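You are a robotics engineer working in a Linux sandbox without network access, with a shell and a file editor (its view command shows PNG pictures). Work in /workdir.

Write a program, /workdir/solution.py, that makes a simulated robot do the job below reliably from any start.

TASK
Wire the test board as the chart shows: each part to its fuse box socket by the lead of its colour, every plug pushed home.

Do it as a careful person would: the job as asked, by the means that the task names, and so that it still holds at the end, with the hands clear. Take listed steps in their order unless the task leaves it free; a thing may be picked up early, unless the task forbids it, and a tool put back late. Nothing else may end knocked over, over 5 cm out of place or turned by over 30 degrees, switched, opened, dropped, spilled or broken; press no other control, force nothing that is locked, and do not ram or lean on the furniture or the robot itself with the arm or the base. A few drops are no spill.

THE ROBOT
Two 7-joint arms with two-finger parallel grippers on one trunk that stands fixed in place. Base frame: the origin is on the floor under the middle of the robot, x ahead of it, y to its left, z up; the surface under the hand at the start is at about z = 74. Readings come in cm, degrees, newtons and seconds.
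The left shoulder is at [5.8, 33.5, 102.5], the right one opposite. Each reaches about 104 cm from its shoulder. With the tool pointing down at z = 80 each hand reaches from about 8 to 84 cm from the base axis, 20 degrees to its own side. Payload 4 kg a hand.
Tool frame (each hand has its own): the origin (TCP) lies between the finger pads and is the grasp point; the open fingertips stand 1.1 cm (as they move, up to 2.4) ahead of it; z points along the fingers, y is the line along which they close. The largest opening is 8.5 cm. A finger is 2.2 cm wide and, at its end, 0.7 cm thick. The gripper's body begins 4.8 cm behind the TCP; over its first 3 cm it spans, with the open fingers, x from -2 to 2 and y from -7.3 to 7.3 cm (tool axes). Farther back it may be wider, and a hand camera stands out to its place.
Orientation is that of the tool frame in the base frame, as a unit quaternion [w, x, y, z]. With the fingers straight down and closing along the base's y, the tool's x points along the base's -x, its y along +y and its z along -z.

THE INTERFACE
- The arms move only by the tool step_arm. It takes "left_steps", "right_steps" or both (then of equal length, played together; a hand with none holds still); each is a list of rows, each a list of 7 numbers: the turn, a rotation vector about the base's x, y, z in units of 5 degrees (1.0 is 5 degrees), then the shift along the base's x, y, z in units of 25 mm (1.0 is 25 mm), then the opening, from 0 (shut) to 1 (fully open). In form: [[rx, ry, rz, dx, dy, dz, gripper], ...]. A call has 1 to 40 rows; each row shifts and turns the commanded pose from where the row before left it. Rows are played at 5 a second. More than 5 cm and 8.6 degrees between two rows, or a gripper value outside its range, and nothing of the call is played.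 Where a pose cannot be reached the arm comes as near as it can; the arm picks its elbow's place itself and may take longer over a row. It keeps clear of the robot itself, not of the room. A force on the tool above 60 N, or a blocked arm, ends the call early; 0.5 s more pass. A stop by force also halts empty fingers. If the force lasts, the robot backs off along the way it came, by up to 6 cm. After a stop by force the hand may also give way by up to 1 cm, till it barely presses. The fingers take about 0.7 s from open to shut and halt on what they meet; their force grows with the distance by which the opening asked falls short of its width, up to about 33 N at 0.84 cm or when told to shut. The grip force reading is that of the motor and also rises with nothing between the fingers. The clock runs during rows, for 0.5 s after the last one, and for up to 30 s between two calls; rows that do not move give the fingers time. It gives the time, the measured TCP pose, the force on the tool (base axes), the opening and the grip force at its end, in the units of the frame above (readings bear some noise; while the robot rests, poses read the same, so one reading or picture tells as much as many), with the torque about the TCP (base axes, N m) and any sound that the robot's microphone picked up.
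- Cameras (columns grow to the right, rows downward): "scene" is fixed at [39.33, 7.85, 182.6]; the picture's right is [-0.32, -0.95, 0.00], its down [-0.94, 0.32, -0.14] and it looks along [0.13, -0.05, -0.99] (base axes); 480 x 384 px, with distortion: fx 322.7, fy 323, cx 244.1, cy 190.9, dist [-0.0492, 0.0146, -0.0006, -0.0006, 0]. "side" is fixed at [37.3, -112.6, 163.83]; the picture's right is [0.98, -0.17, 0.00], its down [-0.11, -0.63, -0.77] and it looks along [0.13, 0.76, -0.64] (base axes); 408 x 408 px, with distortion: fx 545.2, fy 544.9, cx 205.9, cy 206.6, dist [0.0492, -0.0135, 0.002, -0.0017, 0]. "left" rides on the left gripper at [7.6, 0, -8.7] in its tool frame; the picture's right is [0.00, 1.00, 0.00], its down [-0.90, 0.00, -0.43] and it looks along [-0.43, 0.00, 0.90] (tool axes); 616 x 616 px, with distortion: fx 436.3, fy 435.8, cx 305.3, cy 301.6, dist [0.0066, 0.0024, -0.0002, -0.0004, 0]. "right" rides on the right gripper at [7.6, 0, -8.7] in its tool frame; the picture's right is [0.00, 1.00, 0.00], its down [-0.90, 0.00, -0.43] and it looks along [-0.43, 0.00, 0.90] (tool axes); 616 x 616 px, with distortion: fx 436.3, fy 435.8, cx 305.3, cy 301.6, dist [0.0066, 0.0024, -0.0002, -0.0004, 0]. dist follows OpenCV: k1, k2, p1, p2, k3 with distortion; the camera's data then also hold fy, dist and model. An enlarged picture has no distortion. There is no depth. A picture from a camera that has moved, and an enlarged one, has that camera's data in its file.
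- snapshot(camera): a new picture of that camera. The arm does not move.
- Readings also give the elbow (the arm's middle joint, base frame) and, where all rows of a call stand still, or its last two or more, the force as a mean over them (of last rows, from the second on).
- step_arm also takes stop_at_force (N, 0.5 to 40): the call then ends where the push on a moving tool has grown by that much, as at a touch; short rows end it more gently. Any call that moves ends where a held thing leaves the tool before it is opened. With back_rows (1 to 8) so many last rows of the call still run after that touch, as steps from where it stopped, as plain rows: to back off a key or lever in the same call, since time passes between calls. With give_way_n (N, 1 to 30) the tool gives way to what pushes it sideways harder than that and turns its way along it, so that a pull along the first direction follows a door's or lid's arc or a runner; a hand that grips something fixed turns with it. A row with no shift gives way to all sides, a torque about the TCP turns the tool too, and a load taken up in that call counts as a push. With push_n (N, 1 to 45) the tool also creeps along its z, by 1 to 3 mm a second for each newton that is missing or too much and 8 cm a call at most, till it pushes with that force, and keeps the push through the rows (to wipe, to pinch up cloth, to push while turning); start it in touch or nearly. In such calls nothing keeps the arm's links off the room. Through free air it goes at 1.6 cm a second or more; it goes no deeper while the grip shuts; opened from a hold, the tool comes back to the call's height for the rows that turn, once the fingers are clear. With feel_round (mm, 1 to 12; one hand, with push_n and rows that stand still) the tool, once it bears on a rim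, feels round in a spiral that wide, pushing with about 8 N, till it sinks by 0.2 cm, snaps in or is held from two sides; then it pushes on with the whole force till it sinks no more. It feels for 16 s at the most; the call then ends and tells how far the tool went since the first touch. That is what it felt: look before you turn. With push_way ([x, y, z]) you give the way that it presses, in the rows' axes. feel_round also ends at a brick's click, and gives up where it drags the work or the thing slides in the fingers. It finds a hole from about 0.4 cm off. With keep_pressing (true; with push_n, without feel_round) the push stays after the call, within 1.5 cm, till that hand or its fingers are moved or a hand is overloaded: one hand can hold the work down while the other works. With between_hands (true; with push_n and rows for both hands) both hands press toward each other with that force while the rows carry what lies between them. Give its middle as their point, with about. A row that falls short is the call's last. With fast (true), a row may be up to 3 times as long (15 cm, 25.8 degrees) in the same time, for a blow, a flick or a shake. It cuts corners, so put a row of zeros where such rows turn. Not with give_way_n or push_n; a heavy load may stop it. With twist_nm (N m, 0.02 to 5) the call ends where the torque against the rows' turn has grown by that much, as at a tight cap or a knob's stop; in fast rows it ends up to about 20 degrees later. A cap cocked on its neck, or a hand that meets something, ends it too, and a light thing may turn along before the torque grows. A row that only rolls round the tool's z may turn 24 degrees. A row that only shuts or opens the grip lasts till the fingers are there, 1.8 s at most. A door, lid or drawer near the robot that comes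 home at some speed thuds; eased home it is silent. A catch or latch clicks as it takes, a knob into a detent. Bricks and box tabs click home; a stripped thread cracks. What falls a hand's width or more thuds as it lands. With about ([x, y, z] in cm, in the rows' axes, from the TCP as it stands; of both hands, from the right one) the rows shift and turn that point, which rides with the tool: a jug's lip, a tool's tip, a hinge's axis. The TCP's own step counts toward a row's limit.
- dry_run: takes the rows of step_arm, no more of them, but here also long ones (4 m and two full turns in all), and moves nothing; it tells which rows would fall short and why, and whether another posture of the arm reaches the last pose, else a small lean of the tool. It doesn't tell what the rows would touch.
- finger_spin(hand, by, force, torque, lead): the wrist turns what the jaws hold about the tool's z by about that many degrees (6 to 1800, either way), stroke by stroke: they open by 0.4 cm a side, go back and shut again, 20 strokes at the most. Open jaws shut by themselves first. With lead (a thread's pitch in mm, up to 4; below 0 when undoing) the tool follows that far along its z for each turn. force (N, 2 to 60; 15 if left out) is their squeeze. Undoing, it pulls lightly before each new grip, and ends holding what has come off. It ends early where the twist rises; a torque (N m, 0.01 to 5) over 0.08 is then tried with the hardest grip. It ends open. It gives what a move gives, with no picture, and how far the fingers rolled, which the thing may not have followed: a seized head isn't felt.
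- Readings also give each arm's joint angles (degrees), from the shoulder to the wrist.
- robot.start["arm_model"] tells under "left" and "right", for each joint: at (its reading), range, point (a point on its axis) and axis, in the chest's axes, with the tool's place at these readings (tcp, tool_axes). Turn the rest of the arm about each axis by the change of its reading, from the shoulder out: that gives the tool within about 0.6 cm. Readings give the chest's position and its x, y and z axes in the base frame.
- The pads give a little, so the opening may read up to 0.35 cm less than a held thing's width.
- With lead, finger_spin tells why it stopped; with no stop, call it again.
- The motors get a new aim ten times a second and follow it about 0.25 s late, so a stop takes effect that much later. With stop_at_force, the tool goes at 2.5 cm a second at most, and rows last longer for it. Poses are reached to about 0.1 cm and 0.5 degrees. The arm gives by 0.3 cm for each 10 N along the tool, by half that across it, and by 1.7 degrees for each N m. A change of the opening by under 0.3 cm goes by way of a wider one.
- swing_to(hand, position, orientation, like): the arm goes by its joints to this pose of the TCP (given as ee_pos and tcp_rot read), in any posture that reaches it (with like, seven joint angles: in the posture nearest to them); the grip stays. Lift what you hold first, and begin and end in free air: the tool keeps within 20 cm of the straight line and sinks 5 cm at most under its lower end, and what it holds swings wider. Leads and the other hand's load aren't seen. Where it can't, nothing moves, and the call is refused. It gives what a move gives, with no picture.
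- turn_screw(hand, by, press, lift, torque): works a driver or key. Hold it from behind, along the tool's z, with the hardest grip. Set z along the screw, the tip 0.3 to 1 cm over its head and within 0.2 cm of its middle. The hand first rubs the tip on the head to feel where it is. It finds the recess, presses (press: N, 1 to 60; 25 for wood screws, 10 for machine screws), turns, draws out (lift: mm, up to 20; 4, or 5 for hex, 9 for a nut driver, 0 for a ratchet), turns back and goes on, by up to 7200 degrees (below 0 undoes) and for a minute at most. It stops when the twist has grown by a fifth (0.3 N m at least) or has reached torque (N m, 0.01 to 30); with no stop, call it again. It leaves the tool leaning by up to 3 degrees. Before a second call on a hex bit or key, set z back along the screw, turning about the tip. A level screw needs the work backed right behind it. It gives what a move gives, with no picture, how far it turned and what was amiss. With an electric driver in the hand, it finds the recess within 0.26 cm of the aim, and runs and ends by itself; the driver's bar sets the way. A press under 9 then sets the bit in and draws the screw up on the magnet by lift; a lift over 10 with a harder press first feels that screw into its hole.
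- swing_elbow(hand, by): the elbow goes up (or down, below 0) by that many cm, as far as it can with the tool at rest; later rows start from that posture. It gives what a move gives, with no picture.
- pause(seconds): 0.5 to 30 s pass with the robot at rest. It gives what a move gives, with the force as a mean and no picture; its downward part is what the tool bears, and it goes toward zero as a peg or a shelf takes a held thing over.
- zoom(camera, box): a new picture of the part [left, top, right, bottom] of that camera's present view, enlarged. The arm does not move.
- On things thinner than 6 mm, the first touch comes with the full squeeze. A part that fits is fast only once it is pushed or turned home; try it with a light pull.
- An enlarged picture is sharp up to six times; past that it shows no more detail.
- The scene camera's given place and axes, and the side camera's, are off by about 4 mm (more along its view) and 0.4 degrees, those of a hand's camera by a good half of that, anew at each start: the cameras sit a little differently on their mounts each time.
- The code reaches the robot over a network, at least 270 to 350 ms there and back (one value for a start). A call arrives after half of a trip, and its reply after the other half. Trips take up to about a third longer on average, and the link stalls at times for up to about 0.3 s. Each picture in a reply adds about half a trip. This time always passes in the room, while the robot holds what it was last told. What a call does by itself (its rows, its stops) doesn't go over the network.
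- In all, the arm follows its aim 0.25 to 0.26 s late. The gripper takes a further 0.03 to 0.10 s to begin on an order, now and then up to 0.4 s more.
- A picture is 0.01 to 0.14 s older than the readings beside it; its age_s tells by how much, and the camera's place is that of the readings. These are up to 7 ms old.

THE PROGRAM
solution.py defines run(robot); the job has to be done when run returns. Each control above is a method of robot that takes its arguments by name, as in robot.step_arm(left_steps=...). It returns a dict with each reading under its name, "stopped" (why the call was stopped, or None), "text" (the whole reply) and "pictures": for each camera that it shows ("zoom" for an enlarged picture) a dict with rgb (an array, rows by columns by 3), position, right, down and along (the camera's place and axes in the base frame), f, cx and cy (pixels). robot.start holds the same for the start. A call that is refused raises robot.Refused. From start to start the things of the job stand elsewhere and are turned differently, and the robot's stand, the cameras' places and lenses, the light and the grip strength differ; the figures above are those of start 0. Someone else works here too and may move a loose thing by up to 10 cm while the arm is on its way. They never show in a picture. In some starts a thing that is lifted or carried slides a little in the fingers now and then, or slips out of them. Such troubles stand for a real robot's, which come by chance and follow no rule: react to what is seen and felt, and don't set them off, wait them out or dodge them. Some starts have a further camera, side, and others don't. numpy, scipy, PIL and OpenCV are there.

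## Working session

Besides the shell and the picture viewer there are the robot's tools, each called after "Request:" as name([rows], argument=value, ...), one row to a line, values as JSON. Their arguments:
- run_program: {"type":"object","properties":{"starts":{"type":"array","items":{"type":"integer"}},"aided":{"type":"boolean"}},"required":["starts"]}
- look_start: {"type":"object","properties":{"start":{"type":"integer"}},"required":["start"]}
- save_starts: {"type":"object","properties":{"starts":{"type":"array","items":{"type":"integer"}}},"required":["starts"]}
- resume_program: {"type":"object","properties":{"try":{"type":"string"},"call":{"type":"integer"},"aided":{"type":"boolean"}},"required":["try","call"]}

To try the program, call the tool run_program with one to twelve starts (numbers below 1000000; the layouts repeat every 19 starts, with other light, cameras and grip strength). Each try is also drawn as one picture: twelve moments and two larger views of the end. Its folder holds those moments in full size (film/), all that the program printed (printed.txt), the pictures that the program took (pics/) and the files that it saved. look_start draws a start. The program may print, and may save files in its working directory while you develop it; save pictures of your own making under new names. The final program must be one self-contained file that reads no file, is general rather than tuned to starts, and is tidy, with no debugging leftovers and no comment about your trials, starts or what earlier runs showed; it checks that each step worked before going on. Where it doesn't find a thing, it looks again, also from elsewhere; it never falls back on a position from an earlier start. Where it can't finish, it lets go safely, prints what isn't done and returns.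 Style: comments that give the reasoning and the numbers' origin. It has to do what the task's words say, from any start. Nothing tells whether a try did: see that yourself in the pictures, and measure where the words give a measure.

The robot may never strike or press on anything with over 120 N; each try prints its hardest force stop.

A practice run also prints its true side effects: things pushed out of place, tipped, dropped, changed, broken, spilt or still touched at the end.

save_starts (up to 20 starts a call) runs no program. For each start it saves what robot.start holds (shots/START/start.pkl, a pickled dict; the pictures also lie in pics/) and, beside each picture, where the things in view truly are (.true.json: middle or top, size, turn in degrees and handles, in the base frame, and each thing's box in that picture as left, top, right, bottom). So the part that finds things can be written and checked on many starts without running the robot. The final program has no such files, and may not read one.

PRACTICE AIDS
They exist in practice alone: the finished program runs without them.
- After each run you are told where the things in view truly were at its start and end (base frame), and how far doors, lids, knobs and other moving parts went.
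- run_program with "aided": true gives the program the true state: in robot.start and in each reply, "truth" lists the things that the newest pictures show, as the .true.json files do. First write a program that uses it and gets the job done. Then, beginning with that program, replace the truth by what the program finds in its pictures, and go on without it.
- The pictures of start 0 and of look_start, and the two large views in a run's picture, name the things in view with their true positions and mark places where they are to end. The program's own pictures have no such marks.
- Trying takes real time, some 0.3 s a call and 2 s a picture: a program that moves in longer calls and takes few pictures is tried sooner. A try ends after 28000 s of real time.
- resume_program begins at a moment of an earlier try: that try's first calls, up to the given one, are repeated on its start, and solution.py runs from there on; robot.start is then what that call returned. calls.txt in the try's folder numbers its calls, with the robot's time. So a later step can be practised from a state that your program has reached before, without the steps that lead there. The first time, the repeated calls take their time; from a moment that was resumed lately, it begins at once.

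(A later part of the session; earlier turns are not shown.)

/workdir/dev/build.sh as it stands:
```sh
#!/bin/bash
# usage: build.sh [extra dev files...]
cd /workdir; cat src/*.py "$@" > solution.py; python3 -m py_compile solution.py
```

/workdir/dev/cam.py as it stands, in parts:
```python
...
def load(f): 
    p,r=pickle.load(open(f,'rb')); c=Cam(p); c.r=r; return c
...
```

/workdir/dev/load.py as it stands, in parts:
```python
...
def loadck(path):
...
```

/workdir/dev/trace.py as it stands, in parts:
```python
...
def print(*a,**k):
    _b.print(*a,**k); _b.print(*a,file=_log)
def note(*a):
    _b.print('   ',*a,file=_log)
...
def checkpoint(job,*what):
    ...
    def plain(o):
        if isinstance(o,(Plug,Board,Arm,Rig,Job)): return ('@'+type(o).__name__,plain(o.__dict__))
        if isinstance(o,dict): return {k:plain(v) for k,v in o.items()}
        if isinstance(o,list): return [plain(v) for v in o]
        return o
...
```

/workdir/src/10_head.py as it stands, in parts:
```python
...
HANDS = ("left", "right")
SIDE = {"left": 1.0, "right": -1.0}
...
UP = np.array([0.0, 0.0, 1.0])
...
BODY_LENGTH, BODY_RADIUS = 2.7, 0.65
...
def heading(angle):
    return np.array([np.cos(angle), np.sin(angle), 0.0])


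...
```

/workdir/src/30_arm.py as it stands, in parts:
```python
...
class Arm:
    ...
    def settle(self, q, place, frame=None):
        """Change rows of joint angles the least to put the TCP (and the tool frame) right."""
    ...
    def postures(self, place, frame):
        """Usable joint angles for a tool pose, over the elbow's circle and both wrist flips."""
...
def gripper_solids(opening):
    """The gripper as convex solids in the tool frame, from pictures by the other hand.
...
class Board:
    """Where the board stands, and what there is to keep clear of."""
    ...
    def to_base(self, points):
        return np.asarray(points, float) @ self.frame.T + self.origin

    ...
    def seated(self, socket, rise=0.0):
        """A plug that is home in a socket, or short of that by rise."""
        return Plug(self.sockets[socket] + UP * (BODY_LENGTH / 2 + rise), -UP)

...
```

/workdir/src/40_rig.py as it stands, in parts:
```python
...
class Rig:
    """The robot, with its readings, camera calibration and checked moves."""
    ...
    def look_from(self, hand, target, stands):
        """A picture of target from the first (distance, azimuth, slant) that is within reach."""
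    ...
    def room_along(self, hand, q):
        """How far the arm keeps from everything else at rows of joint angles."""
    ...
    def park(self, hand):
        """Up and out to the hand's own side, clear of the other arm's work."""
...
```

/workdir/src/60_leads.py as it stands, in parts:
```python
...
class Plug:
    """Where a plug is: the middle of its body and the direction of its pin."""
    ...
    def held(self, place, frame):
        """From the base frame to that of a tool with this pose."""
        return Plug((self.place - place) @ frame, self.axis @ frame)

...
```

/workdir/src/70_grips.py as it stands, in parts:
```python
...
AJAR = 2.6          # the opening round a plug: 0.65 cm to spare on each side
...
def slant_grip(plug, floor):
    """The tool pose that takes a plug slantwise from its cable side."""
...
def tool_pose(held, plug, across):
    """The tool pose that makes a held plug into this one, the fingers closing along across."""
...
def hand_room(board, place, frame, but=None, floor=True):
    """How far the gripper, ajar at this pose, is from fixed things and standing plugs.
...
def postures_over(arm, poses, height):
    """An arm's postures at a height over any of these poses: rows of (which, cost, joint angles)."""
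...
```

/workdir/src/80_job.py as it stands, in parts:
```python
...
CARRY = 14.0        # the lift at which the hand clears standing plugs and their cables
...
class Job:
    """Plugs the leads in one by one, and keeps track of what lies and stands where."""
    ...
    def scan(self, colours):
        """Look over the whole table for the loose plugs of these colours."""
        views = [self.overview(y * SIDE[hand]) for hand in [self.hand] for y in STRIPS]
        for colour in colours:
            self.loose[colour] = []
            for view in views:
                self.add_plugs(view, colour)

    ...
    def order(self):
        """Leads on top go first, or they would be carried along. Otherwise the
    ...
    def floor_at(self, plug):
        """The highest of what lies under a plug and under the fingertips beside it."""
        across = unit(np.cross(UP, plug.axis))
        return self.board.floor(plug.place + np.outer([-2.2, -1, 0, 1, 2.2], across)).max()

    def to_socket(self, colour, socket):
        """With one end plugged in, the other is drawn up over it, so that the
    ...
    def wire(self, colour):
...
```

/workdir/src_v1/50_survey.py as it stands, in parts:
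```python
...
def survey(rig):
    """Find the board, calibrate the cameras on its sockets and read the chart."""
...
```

Request:
run_program(starts=[0,1,2,3,4,5], aided=true)

```text
start 0: the program crashed; ended at 89 s after 34 calls; force stops 0; side effects: none; picture: runs/011_start0/film.png
truly, at the start (base frame, cm): blue lead middle [47.8, 16.3, 74.3]; blue bullet plug middle [48.5, 33.4, 74.6], turned 177.0 degrees; blue bullet plug middle [47.2, -0.9, 74.6], turned -2.0 degrees; green lead middle [46.7, -25.8, 74.4]; green bullet plug middle [51.0, -9.2, 74.6], turned -15.0 degrees; green bullet plug middle [41.9, -42.3, 74.6], turned 164.0 degrees; orange lead middle [42.0, 9.5, 74.3]; orange bullet plug middle [42.9, 26.7, 74.6], turned 176.0 degrees; orange bullet plug middle [41.2, -7.7, 74.6], turned -2.0 degrees; yellow lead middle [52.5, 16.0, 74.3]; yellow bullet plug middle [52.9, 33.2, 74.6], turned 178.0 degrees; yellow bullet plug middle [52.1, -1.2, 74.6], turned -1.0 degrees; red lead middle [46.7, -32.5, 74.3]; red bullet plug middle [47.3, -15.3, 74.6], turned -2.0 degrees; red bullet plug middle [45.9, -49.6, 74.6], turned 177.0 degrees
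truly, at the end (base frame, cm): blue lead middle [47.8, 16.3, 74.3]; blue bullet plug middle [48.5, 33.4, 74.6], turned 177.0 degrees; blue bullet plug middle [47.2, -0.9, 74.6], turned -2.0 degrees; green lead middle [46.7, -25.8, 74.4]; green bullet plug middle [51.0, -9.2, 74.6], turned -15.0 degrees; green bullet plug middle [41.9, -42.3, 74.6], turned 164.0 degrees; orange lead middle [42.0, 9.5, 74.3]; orange bullet plug middle [42.9, 26.7, 74.6], turned 176.0 degrees; orange bullet plug middle [41.2, -7.7, 74.6], turned -2.0 degrees; yellow lead middle [52.5, 16.0, 74.3]; yellow bullet plug middle [52.9, 33.2, 74.6], turned 178.0 degrees; yellow bullet plug middle [52.1, -1.2, 74.6], turned -1.0 degrees; red lead middle [46.7, -32.5, 74.3]; red bullet plug middle [47.3, -15.3, 74.6], turned -2.0 degrees; red bullet plug middle [45.9, -49.6, 74.6], turned 177.0 degrees
board at [61.91 -4.99 74.04], turned -0.0 degrees; sockets fit to 0.09 px
['blue', 'yellow', 'green', 'red', 'orange']
Traceback (most recent call last):
  File "solution.py", line 1546, in run
    job.wire(colour)
    ~~~~~~~~^^^^^^^^
  File "solution.py", line 1469, in wire
    checkpoint(self, colour)
    ~~~~~~~~~~^^^^^^^^^^^^^^
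  File "solution.py", line 1517, in checkpoint
    _pickle.dump((plain(job),dict(robot.start),what),open(f'ck{rig.ncall:03d}.pkl','wb')); rig.robot=robot; rig.state=st
    ~~~~~~~~~~~~^^^^^^^^^^^^^^^^^^^^^^^^^^^^^^^^^^^^^^^^^^^^^^^^^^^^^^^^^^^^^^^^^^^^^^^^^
_pickle.PicklingError: Can't pickle <class '<run_path>.View'>: import of module '<run_path>' failed

start 1: the program crashed; ended at 106 s after 39 calls; force stops 0; side effects: none; picture: runs/011_start1/film.png
truly, at the start (base frame, cm): blue lead middle [42.7, 21.2, 74.3]; blue bullet plug middle [43.9, 38.3, 74.6], turned 176.0 degrees; blue bullet plug middle [41.6, 4.0, 74.6], turned -3.0 degrees; green lead middle [48.3, -19.7, 74.3]; green bullet plug middle [46.3, -2.6, 74.6], turned 7.0 degrees; green bullet plug middle [50.2, -36.7, 74.6], turned -174.0 degrees; orange lead middle [36.1, 10.5, 74.3]; orange bullet plug middle [36.1, 27.7, 74.6], turned 180.0 degrees; orange bullet plug middle [36.2, -6.7, 74.6], turned 1.0 degrees; yellow lead middle [49.4, 26.5, 74.3]; yellow bullet plug middle [52.2, 43.5, 74.6], turned 170.0 degrees; yellow bullet plug middle [46.8, 9.5, 74.6], turned -8.0 degrees; red lead middle [44.0, -28.2, 74.3]; red bullet plug middle [42.7, -11.1, 74.6], turned 5.0 degrees; red bullet plug middle [45.1, -45.3, 74.6], turned -177.0 degrees
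truly, at the end (base frame, cm): blue lead middle [42.7, 21.2, 74.3]; blue bullet plug middle [43.9, 38.3, 74.6], turned 176.0 degrees; blue bullet plug middle [41.6, 4.0, 74.6], turned -3.0 degrees; green lead middle [48.3, -19.7, 74.3]; green bullet plug middle [46.3, -2.6, 74.6], turned 7.0 degrees; green bullet plug middle [50.2, -36.7, 74.6], turned -174.0 degrees; orange lead middle [36.1, 10.5, 74.3]; orange bullet plug middle [36.1, 27.7, 74.6], turned 180.0 degrees; orange bullet plug middle [36.2, -6.7, 74.6], turned 1.0 degrees; yellow lead middle [49.4, 26.5, 74.3]; yellow bullet plug middle [52.2, 43.5, 74.6], turned 170.0 degrees; yellow bullet plug middle [46.8, 9.5, 74.6], turned -8.0 degrees; red lead middle [44.0, -28.2, 74.3]; red bullet plug middle [42.7, -11.1, 74.6], turned 5.0 degrees; red bullet plug middle [45.1, -45.3, 74.6], turned -177.0 degrees
board at [56.91  0.01 74.02], turned 0.1 degrees; sockets fit to 0.12 px
looking at the chart again: the chart's lettering does not match the board's
['blue', 'red', 'yellow', 'green', 'orange']
Traceback (most recent call last):
  File "solution.py", line 1546, in run
    job.wire(colour)
    ~~~~~~~~^^^^^^^^
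  File "solution.py", line 1469, in wire
    checkpoint(self, colour)
    ~~~~~~~~~~^^^^^^^^^^^^^^
  File "solution.py", line 1517, in checkpoint
    _pickle.dump((plain(job),dict(robot.start),what),open(f'ck{rig.ncall:03d}.pkl','wb')); rig.robot=robot; rig.state=st
    ~~~~~~~~~~~~^^^^^^^^^^^^^^^^^^^^^^^^^^^^^^^^^^^^^^^^^^^^^^^^^^^^^^^^^^^^^^^^^^^^^^^^^
_pickle.PicklingError: Can't pickle <class '<run_path>.View'>: import of module '<run_path>' failed

start 2: the program crashed; ended at 106 s after 39 calls; force stops 0; side effects: none; picture: runs/011_start2/film.png
truly, at the start (base frame, cm): blue lead middle [40.5, 9.6, 74.6]; blue bullet plug middle [50.1, 23.4, 74.7], turned 134.0 degrees; blue bullet plug middle [36.8, -6.6, 74.6], turned -1.0 degrees; green lead middle [44.9, -36.9, 74.3]; green bullet plug middle [42.2, -20.0, 74.6], turned 10.0 degrees; green bullet plug middle [47.5, -53.9, 74.6], turned -172.0 degrees; orange lead middle [38.0, 21.2, 74.3]; orange bullet plug middle [37.5, 38.2, 74.6], turned -177.0 degrees; orange bullet plug middle [39.6, 4.3, 74.6], turned 10.0 degrees; yellow lead middle [45.6, 10.7, 74.3]; yellow bullet plug middle [45.3, 27.9, 74.6], turned -178.0 degrees; yellow bullet plug middle [46.3, -6.5, 74.6], turned 3.0 degrees; red lead middle [38.7, -36.6, 74.3]; red bullet plug middle [37.1, -19.6, 74.6], turned 6.0 degrees; red bullet plug middle [40.1, -53.8, 74.6], turned -175.0 degrees; wiring chart middle [88.4, -2.2, 87.3], turned -92.0 degrees
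truly, at the end (base frame, cm): blue lead middle [40.5, 9.6, 74.6]; blue bullet plug middle [50.1, 23.4, 74.7], turned 134.0 degrees; blue bullet plug middle [36.8, -6.6, 74.6], turned -1.0 degrees; green lead middle [44.9, -36.9, 74.3]; green bullet plug middle [42.2, -20.0, 74.6], turned 10.0 degrees; green bullet plug middle [47.5, -53.9, 74.6], turned -172.0 degrees; orange lead middle [38.0, 21.2, 74.3]; orange bullet plug middle [37.5, 38.2, 74.6], turned -177.0 degrees; orange bullet plug middle [39.6, 4.3, 74.6], turned 10.0 degrees; yellow lead middle [45.6, 10.7, 74.3]; yellow bullet plug middle [45.3, 27.9, 74.6], turned -178.0 degrees; yellow bullet plug middle [46.3, -6.5, 74.6], turned 3.0 degrees; red lead middle [38.7, -36.6, 74.3]; red bullet plug middle [37.1, -19.6, 74.6], turned 6.0 degrees; red bullet plug middle [40.1, -53.8, 74.6], turned -175.0 degrees
board at [51.91 -9.95 74.08], turned -0.0 degrees; sockets fit to 0.12 px
['blue', 'red', 'yellow', 'green', 'orange']
Traceback (most recent call last):
  File "solution.py", line 1546, in run
    job.wire(colour)
    ~~~~~~~~^^^^^^^^
  File "solution.py", line 1469, in wire
    checkpoint(self, colour)
    ~~~~~~~~~~^^^^^^^^^^^^^^
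  File "solution.py", line 1517, in checkpoint
    _pickle.dump((plain(job),dict(robot.start),what),open(f'ck{rig.ncall:03d}.pkl','wb')); rig.robot=robot; rig.state=st
    ~~~~~~~~~~~~^^^^^^^^^^^^^^^^^^^^^^^^^^^^^^^^^^^^^^^^^^^^^^^^^^^^^^^^^^^^^^^^^^^^^^^^^
_pickle.PicklingError: Can't pickle <class '<run_path>.View'>: import of module '<run_path>' failed

start 3: the program crashed; ended at 96 s after 36 calls; force stops 0; side effects: none; picture: runs/011_start3/film.png
truly, at the start (base frame, cm): blue lead middle [41.8, 30.2, 74.3]; blue bullet plug middle [41.2, 47.4, 74.6], turned -178.0 degrees; blue bullet plug middle [42.4, 13.1, 74.6], turned 3.0 degrees; green lead middle [38.0, -17.7, 74.3]; green bullet plug middle [38.7, -0.6, 74.6], turned -2.0 degrees; green bullet plug middle [37.1, -34.9, 74.6], turned 177.0 degrees; orange lead middle [36.6, 26.8, 74.3]; orange bullet plug middle [35.9, 44.0, 74.6], turned -178.0 degrees; orange bullet plug middle [37.4, 9.7, 74.6], turned 3.0 degrees; yellow lead middle [43.6, 22.0, 74.3]; yellow bullet plug middle [40.1, 38.7, 74.7], turned -160.0 degrees; yellow bullet plug middle [46.5, 5.1, 74.6], turned 11.0 degrees; red lead middle [48.4, -20.1, 74.3]; red bullet plug middle [50.1, -3.1, 74.6], turned -6.0 degrees; red bullet plug middle [46.5, -37.2, 74.6], turned 173.0 degrees
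truly, at the end (base frame, cm): blue lead middle [41.8, 30.2, 74.3]; blue bullet plug middle [41.2, 47.4, 74.6], turned -178.0 degrees; blue bullet plug middle [42.4, 13.1, 74.6], turned 3.0 degrees; green lead middle [38.0, -17.7, 74.3]; green bullet plug middle [38.7, -0.6, 74.6], turned -2.0 degrees; green bullet plug middle [37.1, -34.9, 74.6], turned 177.0 degrees; orange lead middle [36.6, 26.8, 74.3]; orange bullet plug middle [35.9, 44.0, 74.6], turned -178.0 degrees; orange bullet plug middle [37.4, 9.7, 74.6], turned 3.0 degrees; yellow lead middle [43.6, 22.0, 74.3]; yellow bullet plug middle [40.1, 38.7, 74.7], turned -160.0 degrees; yellow bullet plug middle [46.5, 5.1, 74.6], turned 11.0 degrees; red lead middle [48.4, -20.1, 74.3]; red bullet plug middle [50.1, -3.1, 74.6], turned -6.0 degrees; red bullet plug middle [46.5, -37.2, 74.6], turned 173.0 degrees
board at [56.9   5.01 74.07], turned 0.0 degrees; sockets fit to 0.15 px
['red', 'yellow', 'blue', 'green', 'orange']
Traceback (most recent call last):
  File "solution.py", line 1546, in run
    job.wire(colour)
    ~~~~~~~~^^^^^^^^
  File "solution.py", line 1469, in wire
    checkpoint(self, colour)
    ~~~~~~~~~~^^^^^^^^^^^^^^
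  File "solution.py", line 1517, in checkpoint
    _pickle.dump((plain(job),dict(robot.start),what),open(f'ck{rig.ncall:03d}.pkl','wb')); rig.robot=robot; rig.state=st
    ~~~~~~~~~~~~^^^^^^^^^^^^^^^^^^^^^^^^^^^^^^^^^^^^^^^^^^^^^^^^^^^^^^^^^^^^^^^^^^^^^^^^^
_pickle.PicklingError: Can't pickle <class '<run_path>.View'>: import of module '<run_path>' failed

start 4: the program crashed; ended at 93 s after 37 calls; force stops 0; side effects: none; picture: runs/011_start4/film.png
truly, at the start (base frame, cm): blue lead middle [51.9, 29.3, 74.3]; blue bullet plug middle [54.6, 46.3, 74.6], turned -8.0 degrees; blue bullet plug middle [48.4, 12.5, 74.6], turned 166.0 degrees; green lead middle [46.5, -23.9, 74.3]; green bullet plug middle [51.6, -7.5, 74.6], turned -17.0 degrees; green bullet plug middle [41.2, -40.2, 74.6], turned 162.0 degrees; orange lead middle [40.9, 23.8, 74.3]; orange bullet plug middle [39.6, 40.9, 74.6], turned -176.0 degrees; orange bullet plug middle [42.4, 6.7, 74.6], turned 5.0 degrees; yellow lead middle [51.0, 18.4, 74.4]; yellow bullet plug middle [51.2, 35.5, 74.6], turned -1.0 degrees; yellow bullet plug middle [50.3, 1.3, 74.6], turned 178.0 degrees; red lead middle [45.6, -12.2, 74.3]; red bullet plug middle [45.7, 5.0, 74.6], turned -1.0 degrees; red bullet plug middle [45.3, -29.3, 74.6], turned 178.0 degrees
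truly, at the end (base frame, cm): blue lead middle [51.9, 29.3, 74.3]; blue bullet plug middle [54.6, 46.3, 74.6], turned -8.0 degrees; blue bullet plug middle [48.4, 12.5, 74.6], turned 166.0 degrees; green lead middle [46.5, -23.9, 74.3]; green bullet plug middle [51.6, -7.5, 74.6], turned -17.0 degrees; green bullet plug middle [41.2, -40.2, 74.6], turned 162.0 degrees; orange lead middle [40.9, 23.8, 74.3]; orange bullet plug middle [39.6, 40.9, 74.6], turned -176.0 degrees; orange bullet plug middle [42.4, 6.7, 74.6], turned 5.0 degrees; yellow lead middle [51.0, 18.4, 74.4]; yellow bullet plug middle [51.2, 35.5, 74.6], turned -1.0 degrees; yellow bullet plug middle [50.3, 1.3, 74.6], turned 178.0 degrees; red lead middle [45.6, -12.2, 74.3]; red bullet plug middle [45.7, 5.0, 74.6], turned -1.0 degrees; red bullet plug middle [45.3, -29.3, 74.6], turned 178.0 degrees
board at [61.89  0.05 74.03], turned 0.0 degrees; sockets fit to 0.10 px
['red', 'yellow', 'blue', 'green', 'orange']
Traceback (most recent call last):
  File "solution.py", line 1546, in run
    job.wire(colour)
    ~~~~~~~~^^^^^^^^
  File "solution.py", line 1469, in wire
    checkpoint(self, colour)
    ~~~~~~~~~~^^^^^^^^^^^^^^
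  File "solution.py", line 1517, in checkpoint
    _pickle.dump((plain(job),dict(robot.start),what),open(f'ck{rig.ncall:03d}.pkl','wb')); rig.robot=robot; rig.state=st
    ~~~~~~~~~~~~^^^^^^^^^^^^^^^^^^^^^^^^^^^^^^^^^^^^^^^^^^^^^^^^^^^^^^^^^^^^^^^^^^^^^^^^^
_pickle.PicklingError: Can't pickle <class '<run_path>.View'>: import of module '<run_path>' failed

start 5: the program crashed; ended at 94 s after 37 calls; force stops 0; side effects: none; picture: runs/011_start5/film.png
truly, at the start (base frame, cm): blue lead middle [38.4, 25.2, 74.3]; blue bullet plug middle [38.7, 42.4, 74.6], turned 179.0 degrees; blue bullet plug middle [38.3, 8.1, 74.6], turned 0.0 degrees; green lead middle [44.6, -26.8, 74.3]; green bullet plug middle [44.4, -9.7, 74.6], turned 1.0 degrees; green bullet plug middle [44.6, -44.0, 74.6], turned 180.0 degrees; orange lead middle [30.1, 20.8, 74.3]; orange bullet plug middle [29.8, 37.9, 74.6], turned -179.0 degrees; orange bullet plug middle [30.6, 3.6, 74.6], turned 2.0 degrees; yellow lead middle [43.4, 25.8, 74.3]; yellow bullet plug middle [44.8, 42.9, 74.6], turned 175.0 degrees; yellow bullet plug middle [42.0, 8.7, 74.6], turned -4.0 degrees; red lead middle [37.8, -16.7, 74.3]; red bullet plug middle [43.8, -0.6, 74.6], turned -20.0 degrees; red bullet plug middle [31.6, -32.7, 74.6], turned 158.0 degrees
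truly, at the end (base frame, cm): blue lead middle [38.4, 25.2, 74.3]; blue bullet plug middle [38.7, 42.4, 74.6], turned 179.0 degrees; blue bullet plug middle [38.3, 8.1, 74.6], turned 0.0 degrees; green lead middle [44.6, -26.8, 74.3]; green bullet plug middle [44.4, -9.7, 74.6], turned 1.0 degrees; green bullet plug middle [44.6, -44.0, 74.6], turned 180.0 degrees; orange lead middle [30.1, 20.8, 74.3]; orange bullet plug middle [29.8, 37.9, 74.6], turned -179.0 degrees; orange bullet plug middle [30.6, 3.6, 74.6], turned 2.0 degrees; yellow lead middle [43.4, 25.8, 74.3]; yellow bullet plug middle [44.8, 42.9, 74.6], turned 175.0 degrees; yellow bullet plug middle [42.0, 8.7, 74.6], turned -4.0 degrees; red lead middle [37.8, -16.7, 74.3]; red bullet plug middle [43.8, -0.6, 74.6], turned -20.0 degrees; red bullet plug middle [31.6, -32.7, 74.6], turned 158.0 degrees
board at [51.91  0.   74.02], turned 0.0 degrees; sockets fit to 0.11 px
['blue', 'red', 'yellow', 'green', 'orange']
Traceback (most recent call last):
  File "solution.py", line 1546, in run
    job.wire(colour)
    ~~~~~~~~^^^^^^^^
  File "solution.py", line 1469, in wire
    checkpoint(self, colour)
    ~~~~~~~~~~^^^^^^^^^^^^^^
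  File "solution.py", line 1517, in checkpoint
    _pickle.dump((plain(job),dict(robot.start),what),open(f'ck{rig.ncall:03d}.pkl','wb')); rig.robot=robot; rig.state=st
    ~~~~~~~~~~~~^^^^^^^^^^^^^^^^^^^^^^^^^^^^^^^^^^^^^^^^^^^^^^^^^^^^^^^^^^^^^^^^^^^^^^^^^
_pickle.PicklingError: Can't pickle <class '<run_path>.View'>: import of module '<run_path>' failed
```

```bash
cd /workdir && python3 - <<'EOF'
p='dev/trace.py'; s=open(p).read()
s=s.replace("""        if isinstance(o,(Plug,Board""","""        if isinstance(o,View): return ('@View',{**o.__dict__,'_colours':None})
        if isinstance(o,(Plug,Board""")
open(p,'w').write(s)
EOF
cat > dev/e6.py <<'EOF'
import traceback
def main(robot):
    rig=Rig(robot)
    job=Job(rig,survey(rig))
    job.scan(job.wiring); order=list(job.order()); print(order)
    for colour in order:
        job.wire(colour)
        try: rig.look_from(job.hand,rig.board.to_base([3,0,3]),[(36,0,25),(36,-20*SIDE[job.hand],30)]); note('SHOW',rig.ncall)
        except Failed: pass
    checkpoint(job,'end')
    for h in HANDS: rig.park(h)
    print(rig.board.filled)
def run(robot):
    try: main(robot)
    except Exception as e:
        note(traceback.format_exc()); print('CRASH',repr(e)[:200])
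EOF
dev/build.sh dev/trace.py dev/e6.py
```

```text
(no output)
```

Request:
run_program(starts=[0,1], aided=true)

```text
start 0: the program ran to its end; ended at 1274 s after 586 calls; force stops 0; side effects: none; picture: runs/012_start0/film.png
truly, at the start (base frame, cm): blue lead middle [47.8, 16.3, 74.3]; blue bullet plug middle [48.5, 33.4, 74.6], turned 177.0 degrees; blue bullet plug middle [47.2, -0.9, 74.6], turned -2.0 degrees; green lead middle [46.7, -25.8, 74.4]; green bullet plug middle [51.0, -9.2, 74.6], turned -15.0 degrees; green bullet plug middle [41.9, -42.3, 74.6], turned 164.0 degrees; orange lead middle [42.0, 9.5, 74.3]; orange bullet plug middle [42.9, 26.7, 74.6], turned 176.0 degrees; orange bullet plug middle [41.2, -7.7, 74.6], turned -2.0 degrees; yellow lead middle [52.5, 16.0, 74.3]; yellow bullet plug middle [52.9, 33.2, 74.6], turned 178.0 degrees; yellow bullet plug middle [52.1, -1.2, 74.6], turned -1.0 degrees; red lead middle [46.7, -32.5, 74.3]; red bullet plug middle [47.3, -15.3, 74.6], turned -2.0 degrees; red bullet plug middle [45.9, -49.6, 74.6], turned 177.0 degrees
truly, at the end (base frame, cm): blue lead middle [68.7, 9.4, 81.5]; blue bullet plug middle [70.6, 20.1, 78.4], turned 118.0 degrees; blue bullet plug middle [61.9, -1.0, 78.9], turned 172.0 degrees; green lead middle [63.6, 4.4, 82.1]; green bullet plug middle [61.9, 3.0, 78.9], turned -5.0 degrees; green bullet plug middle [70.5, 7.5, 78.3], turned 129.0 degrees; orange lead middle [55.4, -0.4, 78.9]; orange bullet plug middle [41.1, 3.2, 74.6], turned 91.0 degrees; orange bullet plug middle [61.9, -9.0, 78.9], turned -172.0 degrees; yellow lead middle [67.7, -13.5, 81.1]; yellow bullet plug middle [70.4, -17.5, 78.3], turned 21.0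 degrees; yellow bullet plug middle [61.9, -5.0, 78.9], turned -159.0 degrees; red lead middle [69.8, -19.4, 82.6]; red bullet plug middle [61.9, -13.0, 78.9], turned 64.0 degrees; red bullet plug middle [70.5, -30.1, 78.3], turned -121.0 degrees
board at [61.91 -5.   74.03], turned -0.0 degrees; sockets fit to 0.09 px
['blue', 'yellow', 'green', 'red', 'orange']
solution.py:66: RuntimeWarning: invalid value encountered in divide
  return v / np.linalg.norm(v, axis=-1, keepdims=True)
green lead: the hand has no room at the plug
green lead: no arm has room to take the plug
orange lead: no arm has room to take the plug
orange lead: no arm has room to take the plug
orange lead: no arm has room to take the plug
orange lead: no arm has room to take the plug
orange lead: no arm has room to take the plug
orange lead: no arm has room to take the plug
orange lead: no arm has room to take the plug
orange lead: no arm has room to take the plug
orange lead: no arm has room to take the plug
{1: 'blue', 5: 'blue', 2: 'yellow', 8: 'yellow', 0: 'green', 6: 'green', 4: 'red', 9: 'red', 3: 'orange'}

start 1: the program ran to its end; ended at 1458 s after 622 calls; force stops 0; side effects: none; picture: runs/012_start1/film.png
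truly, at the start (base frame, cm): blue lead middle [42.7, 21.2, 74.3]; blue bullet plug middle [43.9, 38.3, 74.6], turned 176.0 degrees; blue bullet plug middle [41.6, 4.0, 74.6], turned -3.0 degrees; green lead middle [48.3, -19.7, 74.3]; green bullet plug middle [46.3, -2.6, 74.6], turned 7.0 degrees; green bullet plug middle [50.2, -36.7, 74.6], turned -174.0 degrees; orange lead middle [36.1, 10.5, 74.3]; orange bullet plug middle [36.1, 27.7, 74.6], turned 180.0 degrees; orange bullet plug middle [36.2, -6.7, 74.6], turned 1.0 degrees; yellow lead middle [49.4, 26.5, 74.3]; yellow bullet plug middle [52.2, 43.5, 74.6], turned 170.0 degrees; yellow bullet plug middle [46.8, 9.5, 74.6], turned -8.0 degrees; red lead middle [44.0, -28.2, 74.3]; red bullet plug middle [42.7, -11.1, 74.6], turned 5.0 degrees; red bullet plug middle [45.1, -45.3, 74.6], turned -177.0 degrees
truly, at the end (base frame, cm): blue lead middle [63.9, 14.5, 83.1]; blue bullet plug middle [65.5, 25.0, 78.3], turned -6.0 degrees; blue bullet plug middle [56.9, 4.1, 78.9], turned 173.0 degrees; green lead middle [58.6, 7.2, 84.0]; green bullet plug middle [56.9, 8.0, 78.9], turned -17.0 degrees; green bullet plug middle [65.5, 12.5, 78.3], turned 113.0 degrees; orange lead middle [65.7, -4.1, 82.3]; orange bullet plug middle [65.5, 0.0, 78.3], turned 23.0 degrees; orange bullet plug middle [56.9, -4.0, 78.9], turned -173.0 degrees; yellow lead middle [53.8, 11.0, 77.8]; yellow bullet plug middle [42.6, 20.1, 74.7], turned 75.0 degrees; yellow bullet plug middle [56.9, 0.0, 78.9], turned -158.0 degrees; red lead middle [65.1, -14.5, 83.3]; red bullet plug middle [56.9, -8.0, 78.9], turned 83.0 degrees; red bullet plug middle [65.5, -24.9, 78.4], turned 175.0 degrees
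board at [56.9   0.02 74.04], turned -0.1 degrees; sockets fit to 0.13 px
looking at the chart again: the chart's lettering does not match the board's
['blue', 'red', 'yellow', 'green', 'orange']
solution.py:66: RuntimeWarning: invalid value encountered in divide
  return v / np.linalg.norm(v, axis=-1, keepdims=True)
yellow lead: no arm has room to take the plug
yellow lead: no arm has room to take the plug
yellow lead: no arm has room to take the plug
yellow lead: no arm has room to take the plug
yellow lead: no arm has room to take the plug
yellow lead: no arm has room to take the plug
yellow lead: no arm has room to take the plug
yellow lead: no arm has room to take the plug
yellow lead: no arm has room to take the plug
green lead: the hand has no room at the plug
green lead: the hand has no room at the plug
orange lead: the hand has no room at the plug
{1: 'blue', 5: 'blue', 4: 'red', 9: 'red', 2: 'yellow', 0: 'green', 6: 'green', 3: 'orange', 7: 'orange'}
```

```bash
cd /workdir && cat > dev/show.py <<'EOF'
import sys,re,pickle,cv2,numpy as np
# usage: show.py out size ncol run[:n,n..] ...   (no numbers: the SHOW pictures)
out,size,ncol=sys.argv[1],int(sys.argv[2]),int(sys.argv[3]); ims=[]
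for a in sys.argv[4:]:
    run,_,ns=a.partition(':')
    tr=open(f'/workdir/runs/{run}/trace.txt').read()
    ns=[int(n) for n in ns.split(',')] if ns and ns!='last' else [int(n) for n in re.findall(r'SHOW (\d+)',tr)][-1 if ns else 0:]
    for n in ns:
        im=pickle.load(open(f'/workdir/runs/{run}/p{n:03d}.pkl','rb'))['pic']['rgb'][...,::-1]
        if ':' not in a or a.endswith('last'): im=im[60:480]
        im=cv2.resize(im,(size,size*im.shape[0]//im.shape[1]),interpolation=cv2.INTER_AREA).copy(); cv2.putText(im,f'{run[4:]} {n}',(3,14),0,.5,(0,255,255)); ims.append(im)
h=max(i.shape[0] for i in ims); ims=[np.pad(i,((0,h-i.shape[0]),(0,0),(0,0))) for i in ims]
ims+=[ims[0]*0]*(-len(ims)%ncol)
cv2.imwrite(out,np.vstack([np.hstack(ims[i:i+ncol]) for i in range(0,len(ims),ncol)]))
EOF
python3 dev/show.py v/m.png 400 5 012_start0 012_start1; grep -v '^ *#' runs/012_start0/trace.txt | cut -c1-170 | head -90
```

```text
board at [61.91 -5.   74.03], turned -0.0 degrees; sockets fit to 0.09 px
['blue', 'yellow', 'green', 'red', 'orange']
    == checkpoint 34 blue
    reach left 1.3 [ -31.   72.  -82.  107. -134.  -31. -143.]
    plug [47.21 -0.84 74.83] [-0.04 -1.   -0.04] over floor 0.80 agreement 1.05 TRUE-mine [-0.    0.01 -0.22] tilt 90 mine 88
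    in hand 0.05 0.85 TRUE-mine [-0.05  0.06 -0.04] tilt 90 mine 90
    in hand 0.05 0.84 TRUE-mine [-0.03  0.03  0.04] tilt 1 mine 0
    tip [-0.06 -0.03 -0.07]
    == checkpoint 55 blue
    reach right 3.85 [ 18.  75. -50.  40.  -8.  72.  92.]
    plug [49.78 24.38 74.77] [-0.56  0.83 -0.02] over floor 0.74 agreement 1.06 TRUE-mine [-0.04  0.06 -0.07] tilt 90 mine 89
    in hand 0.05 0.83 TRUE-mine [ 0.01 -0.01  0.04] tilt 90 mine 90
    in hand 0.05 0.83 TRUE-mine [ 0.03 -0.09  0.08] tilt 1 mine 0
    tip [-0.01  0.01 -0.07]
    SHOW 80
    == checkpoint 80 yellow
    reach left 3.25 [-28.  69. -74.  99.  25.  30.  59.]
    reach: no clear way for the left hand
    reach left 3.35 [ -29.   74.  -80.   99. -142.  -34. -133.]
    plug [52.11 -1.13 74.75] [-0.03 -1.    0.  ] over floor 0.73 agreement 1.06 TRUE-mine [-0.01 -0.   -0.06] tilt 90 mine 90
    in hand 0.10 0.85 TRUE-mine [ 0.01 -0.08  0.02] tilt 90 mine 90
    in hand 0.05 0.85 TRUE-mine [ 0.04 -0.05  0.06] tilt 1 mine 0
    tip [-0.16 -0.04 -0.03]
    == checkpoint 101 yellow
    reach right 2.61 [ 16.  77. -50.  35.  -8.  75.  92.]
    plug [54.44 21.53 74.68] [-0.51  0.86 -0.  ] over floor 0.65 agreement 1.07 TRUE-mine [-0.01  0.01  0.02] tilt 90 mine 90
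    in hand 0.05 0.82 TRUE-mine [-0.07  0.01  0.02] tilt 90 mine 90
    in hand 0.05 0.77 TRUE-mine [-0.06 -0.05  0.04] tilt 1 mine 0
    tip [-0.13  0.02 -0.02]
    SHOW 127
    == checkpoint 127 green
    reach right 3.44 [-21.  38. -26. 118. 106. -37. -39.]
    plug [50.94 -9.24 74.63] [ 0.26  0.96 -0.05] over floor 0.60 agreement 1.02 TRUE-mine [ 0.05 -0.02 -0.02] tilt 90 mine 87
    in hand 0.00 0.80 TRUE-mine [-0.04  0.07  0.05] tilt 90 mine 90
       REFUSED swing_to it found no way there; nothing moved
    refused 0 14 [-23.  40. -28. 118. 105. -38. -35.] [ -9.  37. -48. 116.  99.  16.  12.] [54.77 -4.52 89.99]
       REFUSED swing_to it found no way there; nothing moved
    refused 7 21 [-17.  35. -39. 119. 102. -11. -12.] [  1.  45. -56. 108.  96.  43.  35.] [56.94 -1.43 89.81]
    in hand -0.05 0.74 TRUE-mine [ 0.01 -0.03  0.05] tilt 0 mine 0
    tip [-0.04 -0.01 -0.05]
    == checkpoint 149 green
    reach left 2.84 [ 13.  70. -52.  52.  -4.  62.  87.]
    plug [ 49.64 -22.65  74.71] [-0.5  -0.86 -0.03] over floor 0.68 agreement 0.98 TRUE-mine [-0.    0.01 -0.01] tilt 90 mine 88
green lead: the hand has no room at the plug
    reach right 3.94 [-26.  47. -71.  97.  47.  71.   5.]
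    plug [ 49.61 -22.64  74.67] [-0.5  -0.86  0.07] over floor 0.64 agreement 0.89 TRUE-mine [0.03 0.   0.02] tilt 90 mine 86
    == checkpoint 184 green
green lead: no arm has room to take the plug
    reach left 2.15 [  25.   64.  -74.   62. -120.  -89. -101.]
    plug [ 43.9  -13.24  74.51] [-0.94 -0.3  -0.17] over floor 0.48 agreement 0.90 TRUE-mine [-0.13 -0.04  0.1 ] tilt 90 mine 80
    == checkpoint 215 green
    reach right 2.88 [  6.  66. -54.  76. -13.  32.  85.]
    plug [49.93 23.54 74.74] [-0.19  0.98 -0.03] over floor 0.72 agreement 1.00 TRUE-mine [-0.02 -0.01 -0.14] tilt 90 mine 88
    in hand 0.00 0.81 TRUE-mine [0.01 0.04 0.06] tilt 91 mine 90
    in hand 0.00 0.65 TRUE-mine [-0.02  0.04  0.01] tilt 1 mine 0
    tip [-0.06  0.02 -0.08]
    SHOW 243
    == checkpoint 243 red
    reach right 1.28 [ -5.  39.  13. 113. 113. -72. -28.]
    plug [ 47.37 -15.7   74.8 ] [-0.09  1.   -0.03] over floor 0.77 agreement 1.05 TRUE-mine [ 0.03  0.03 -0.1 ] tilt 90 mine 88
    in hand 0.05 0.82 TRUE-mine [ 0.01 -0.01  0.07] tilt 90 mine 90
    in hand 0.05 0.82 TRUE-mine [0.   0.07 0.07] tilt 1 mine 0
    tip [ 0.01 -0.06 -0.04]
    == checkpoint 265 red
    reach right 4.77 [  22.   65.   17.   44.   16.  112. -138.]
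    plug [ 54.9  -32.61  74.71] [-0.64 -0.77 -0.03] over floor 0.68 agreement 1.02 TRUE-mine [-0.05 -0.03 -0.01] tilt 90 mine 88
    in hand 0.05 0.80 TRUE-mine [ 0.01 -0.05  0.02] tilt 90 mine 90
    in hand 0.00 0.83 TRUE-mine [ 0.01  0.03 -0.  ] tilt 1 mine 0
    tip [-0.03 -0.17 -0.02]
    SHOW 298
    == checkpoint 298 orange
    reach left 5.19 [-21.  76. -89. 112.  73.  35.   6.]
    plug [41.22 -7.6  74.73] [-0.06 -1.    0.  ] over floor 0.70 agreement 1.08 TRUE-mine [-0.02 -0.03 -0.13] tilt 90 mine 90
    in hand 0.05 0.83 TRUE-mine [-0.07 -0.06 -0.02] tilt 91 mine 90
    in hand 0.05 0.84 TRUE-mine [ 0.03  0.03 -0.1 ] tilt 1 mine 0
    tip [ 0.01 -0.06 -0.1 ]
    == checkpoint 319 orange
orange lead: no arm has room to take the plug
    reach left 1.15 [ -13.   59.  -82.   89. -122.  -83.  -36.]
    plug [49.85 12.4  75.1 ] [-0.89  0.43 -0.15] over floor 1.07 agreement 0.97 TRUE-mine [ 0.01 -0.03  0.01] tilt 66 mine 81
    == checkpoint 349 orange
orange lead: no arm has room to take the plug
    reach right 0.97 [  9.  59. -80.  85.  59.  84.  88.]
    plug [41.24  3.13 74.58] [-0.98  0.04 -0.17] over floor 0.55 agreement 0.95 TRUE-mine [-0.07  0.07  0.03] tilt 90 mine 80
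    == checkpoint 379 orange
orange lead: no arm has room to take the plug
    reach left 0.84 [  2.  48. -69.  94.  47.  72. 100.]
    plug [41.1   3.1  74.55] [-0.99  0.   -0.17] over floor 0.52 agreement 0.94 TRUE-mine [-0.03 -0.    0.06] tilt 90 mine 80
    == checkpoint 410 orange
orange lead: no arm has room to take the plug
```

View /workdir/v/m.png

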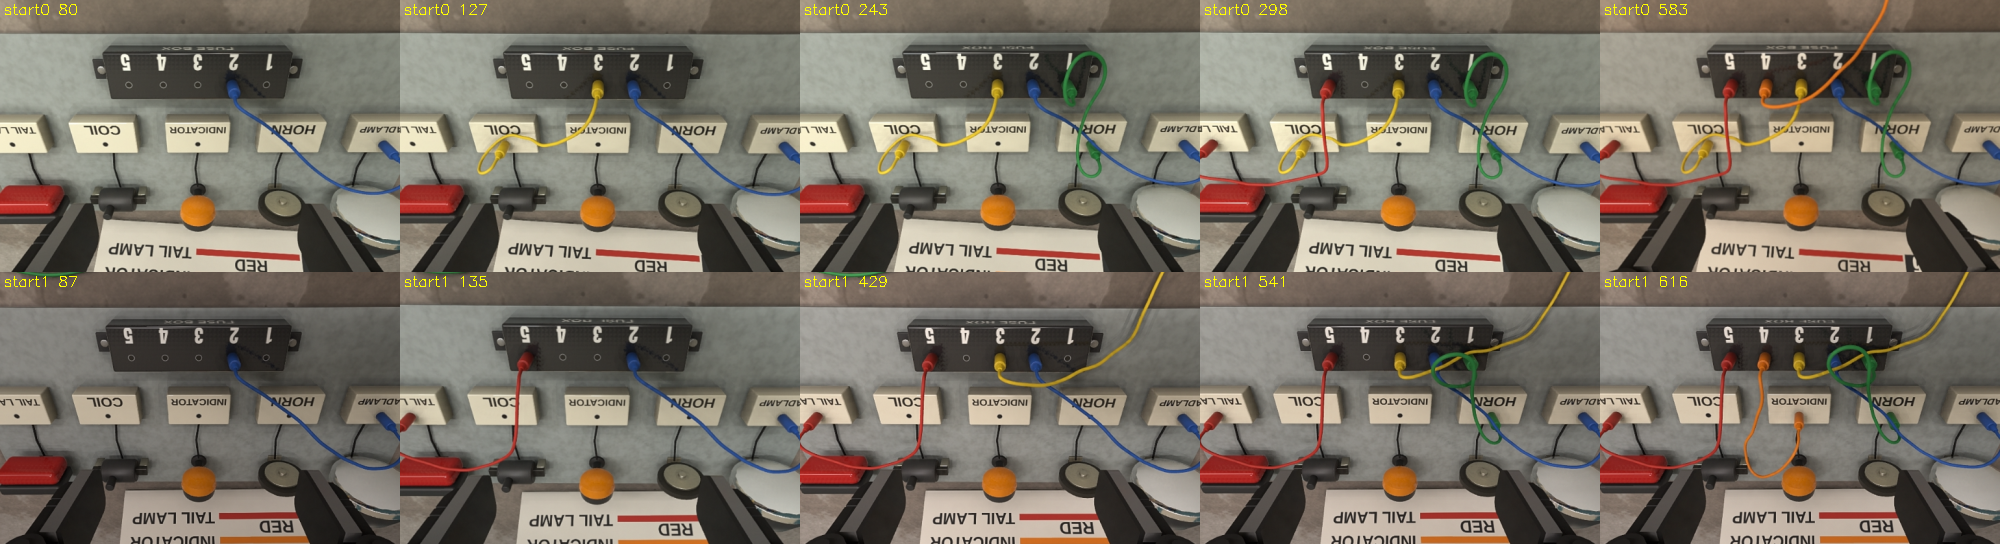

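```bash
cd /workdir && cat > v/t3.py <<'EOF'
exec(open('dev/load.py').read())
b=Board(0,0,0,0)
level=Plug(UP * BODY_RADIUS, heading(0)); held=level.held(*slant_grip(level, 0.0))
print(held.tip,held.axis)
azs=np.arange(-90,91,10); print('   ',azs)
np.set_printoptions(precision=1)
for name,fill in (('all',range(10)),('none',[])):
  for k in range(10):
    b.filled={j:'x' for j in fill if j!=k}
    r=[hand_room(b,*tool_pose(held,b.seated(k),np.cross(UP,heading(np.radians(a)))),k) for a in azs]
    if name=='all' or k in (5,7): print(k,np.array(r))
place,frame=tool_pose(held,b.seated(7),np.array([0,1.,0]))
f,r=gripper_solids(AJAR)
for s in r[3:]: p=s@frame.T+place-b.sockets[7]*[1,1,0]; print(p.min(0),p.max(0))
print(np.unique((r[-2]@frame.T+place-b.sockets[7]*[1,1,0])[:,[0,2]],axis=0))
print(np.unique((r[-1]@frame.T+place-b.sockets[7]*[1,1,0])[:,[0,2]],axis=0))
EOF
python3 v/t3.py; ls v/*.png | head -50; grep -h -i -E 'name' shots/0/pics/000_side.true.json | head -3 | cut -c1-300; python3 - <<'EOF'
import json,glob
names=set()
for f in glob.glob('/workdir/shots/*/pics/*.true.json'):
    for t in json.load(open(f))['things']: names.add(t['name'])
print(names)
EOF
```

```text
[0.76 0.   4.07] [0.57 0.   0.82]
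    [-90 -80 -70 -60 -50 -40 -30 -20 -10   0  10  20  30  40  50  60  70  80  90]
0 [ 1.   1.   1.   1.   1.   1.   1.   1.   1.   0.8  0.3  0.2 -0.1 -0.5 -0.1 -0.3 -0.5 -0.1  0.6]
1 [ 0.7 -0.1 -0.5 -0.3 -0.1 -0.5 -0.1  0.2  0.3  0.8  0.3  0.2 -0.1 -0.5 -0.1 -0.3 -0.5 -0.1  0.7]
2 [ 0.7 -0.1 -0.5 -0.3 -0.1 -0.5 -0.1  0.2  0.3  0.8  0.3  0.2 -0.1 -0.5 -0.1 -0.3 -0.5 -0.1  0.7]
3 [ 0.7 -0.1 -0.5 -0.3 -0.1 -0.5 -0.1  0.2  0.3  0.8  0.3  0.2 -0.1 -0.5 -0.1 -0.3 -0.5 -0.1  0.7]
4 [ 0.6 -0.1 -0.5 -0.3 -0.1 -0.5 -0.1  0.2  0.3  0.8  1.   1.   1.   1.   1.   1.   1.   1.   1. ]
5 [-1.1 -0.4  0.8  1.   1.   1.   1.   1.   1.   1.   1.   1.   1.   1.   1.   1.   0.8 -0.4 -1.4]
6 [-1.4 -0.4  0.8  1.   1.   1.   1.   1.   1.   1.   1.   1.   1.   0.7 -0.1 -0.1  0.8 -0.4 -1.4]
7 [-1.4 -0.4  0.8  1.   0.7  0.9  1.   1.   1.   1.   1.   1.   1.   0.9  0.7  1.   0.8 -0.4 -1.4]
8 [-1.4 -0.4  0.8 -0.1 -0.1  0.7  1.   1.   1.   1.   1.   1.   1.   1.   1.   1.   0.8 -0.4 -1.4]
9 [-1.4 -0.4  0.8  1.   1.   1.   1.   1.   1.   1.   1.   1.   1.   1.   1.   1.   0.8 -0.4 -1.1]
5 [-1.1 -0.4  0.8  1.   1.   1.   1.   1.   1.   1.   1.   1.   1.   1.   1.   1.   0.8 -0.4 -1.4]
7 [-1.4 -0.4  0.8  1.   1.   1.   1.   1.   1.   1.   1.   1.   1.   1.   1.   1.   0.8 -0.4 -1.4]
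[-7.3 -7.3  7.5] [-2.2 -0.7 13.1]
[-10.7  -4.    9.6] [-3.5  4.  16.8]
[-8.1 -2.  13.9] [-2.   2.  20.5]
[-16.3  -1.5   7.5] [-12.3   1.5  11.3]
[-18.6  -4.7  12.8] [-9.7  4.7 20.6]
[[-16.3   8.8]
 [-14.8  11.3]
 [-13.9   7.5]
 [-12.3   9.9]]
[[-18.6  16. ]
 [-16.3  12.8]
 [-12.   20.6]
 [ -9.7  17.3]]
v/h0.png
v/h1.png
v/lay.png
v/m.png
v/scenes0.png
v/scenes1.png
v/scenes2.png
{"time_s": 0.0, "things": [{"name": "blue lead", "centre": [47.8, 16.3, 74.3], "corners": [[47.3, 1.2, 74.6], [47.3, 1.2, 74.6], [48.5, 31.4, 74.6], [48.5, 31.4, 74.6]], "top_z": 74.6, "box": [158, 128, 168, 187]}, {"name": "blue bullet plug", "centre": [48.5, 33.4, 74.6], "size": [1.3, 1.3, 4.6], "
{'blue lead', 'yellow lead', 'red bullet plug', 'wiring chart', 'green lead', 'red lead', 'orange bullet plug', 'yellow bullet plug', 'blue bullet plug', 'orange lead', 'green bullet plug'}
```

```bash
cd /workdir && cat > v/t4.py <<'EOF'
exec(open('dev/load.py').read())
import sys
np.seterr(all='raise')
for ck,colour,socket,plug in (('012_start0/ck379','orange',7,Plug([41.24,3.13,74.68],[-.98,.04,0])),('012_start0/ck319','orange',7,Plug([49.85,12.4,74.68],[-.89,.43,0])),('012_start1/ck429','yellow',8,Plug([42.6,20.1,74.68],[-.6,.8,0]))):
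    job,_=loadck(f'runs/{ck}.pkl'); rig=job.rig; print(ck,job.board.filled)
    e=job.to_socket(colour,socket); place,frame=slant_grip(plug,job.floor_at(plug))
    poses=e.poses(plug.held(place,frame)); print(len(poses),e.height)
    for hand,arm in rig.arms.items():
        st=postures_over(arm,[(place,frame,0)],CARRY); g=postures_over(arm,poses,e.height)
        print(hand,len(st),len(g),len(arm.postures(place+UP*CARRY,frame)[0]),len(arm.postures(place,frame)[0]))
        if len(st): print(np.degrees(st[st[:,1].argmin(),2:]).round(), rig.room_along(hand,arm.settle(st[:,2:],place,frame)))
EOF
python3 v/t4.py; grep -v '^ *#' runs/012_start1/trace.txt | cut -c1-150 | sed -n '28,50p'
```

```text
012_start0/ck379 {1: 'blue', 5: 'blue', 2: 'yellow', 8: 'yellow', 0: 'green', 6: 'green', 4: 'red', 9: 'red', 3: 'orange'}
9 20.0
left 0 303 0 5
right 0 353 0 0
012_start0/ck319 {1: 'blue', 5: 'blue', 2: 'yellow', 8: 'yellow', 0: 'green', 6: 'green', 4: 'red', 9: 'red', 3: 'orange'}
9 20.0
left 0 303 0 0
right 0 353 0 0
012_start1/ck429 {1: 'blue', 5: 'blue', 4: 'red', 9: 'red', 2: 'yellow'}
7 19.113739602448447
left 12 151 12 25
[  41.   59.   19.   63.    8.  109. -152.] [-0.6  -0.6  -0.6  -0.6  -0.6  -0.6  -0.6  -0.6  -0.62 -0.61 -0.61 -0.61]
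right 36 297 38 38
[ 12.  65. -45.  66. -17.  61. 100.] [ -7.22  -7.22  -7.22  -7.37  -7.84  -8.34  -8.85  -9.39  -9.94 -10.48 -11.01 -11.48 -11.88 -12.18 -12.33 -12.33 -12.18 -11.9  -11.52  -7.26  -7.26  -7.26
  -7.41  -8.9   -9.43  -9.97 -10.52 -11.04 -11.51 -11.91 -12.2  -12.35 -12.35 -12.2  -11.92 -11.54]
    refused 0 12 [ 34.  34.  65.  84. 155. -91.  31.] [ 29.  43.  37.  75.  41. -98.  29.] [ 65.27   4.14 134.99]
       REFUSED swing_to it found no way there; nothing moved
    refused 6 18 [ 31.  38.  51.  79.  98. -95.  30.] [  26.   48.   23.   70.  -16. -102.   28.] [ 69.39 -16.2  147.73]
    plug [ 49.42 -29.25  74.66] [-0.53 -0.83 -0.16] over floor 0.61 agreement 1.03 TRUE-mine [0.02 0.11 0.46] tilt 65 mine 81
    in hand 0.05 0.82 TRUE-mine [-0.11  0.   -0.33] tilt 85 mine 81
    in hand 0.05 0.85 TRUE-mine [-0.13  0.02 -0.35] tilt 5 mine 0
    tip [ 0.21  0.35 -0.17]
    SHOW 135
    == checkpoint 135 yellow
    reach left 3.31 [-42.  64. -67. 104.  -0.  42.  93.]
    reach: no clear way for the left hand
    reach left 3.32 [-39.  60. -59. 104. -12.  43. 104.]
    reach: no clear way for the left hand
    reach left 3.44 [-36.  55. -52. 104. -23.  45. 114.]
    plug [46.83  9.59 74.75] [-0.16 -0.99 -0.01] over floor 0.71 agreement 1.05 TRUE-mine [-0.01 -0.02 -0.15] tilt 90 mine 89
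    in hand 0.00 0.81 TRUE-mine [-0.05 -0.04 -0.03] tilt 90 mine 90
    in hand 0.00 0.83 TRUE-mine [ 0.   -0.01  0.06] tilt 1 mine 0
    tip [-0.13 -0.02 -0.08]
    == checkpoint 157 yellow
yellow lead: no arm has room to take the plug
    reach left 2.58 [-29.  58. -83.  93.  58.  83. -15.]
    plug [51.5  23.89 74.83] [-0.72  0.69 -0.1 ] over floor 0.79 agreement 0.92 TRUE-mine [ 0.05 -0.04  0.08] tilt 77 mine 84
    == checkpoint 187 yellow
```

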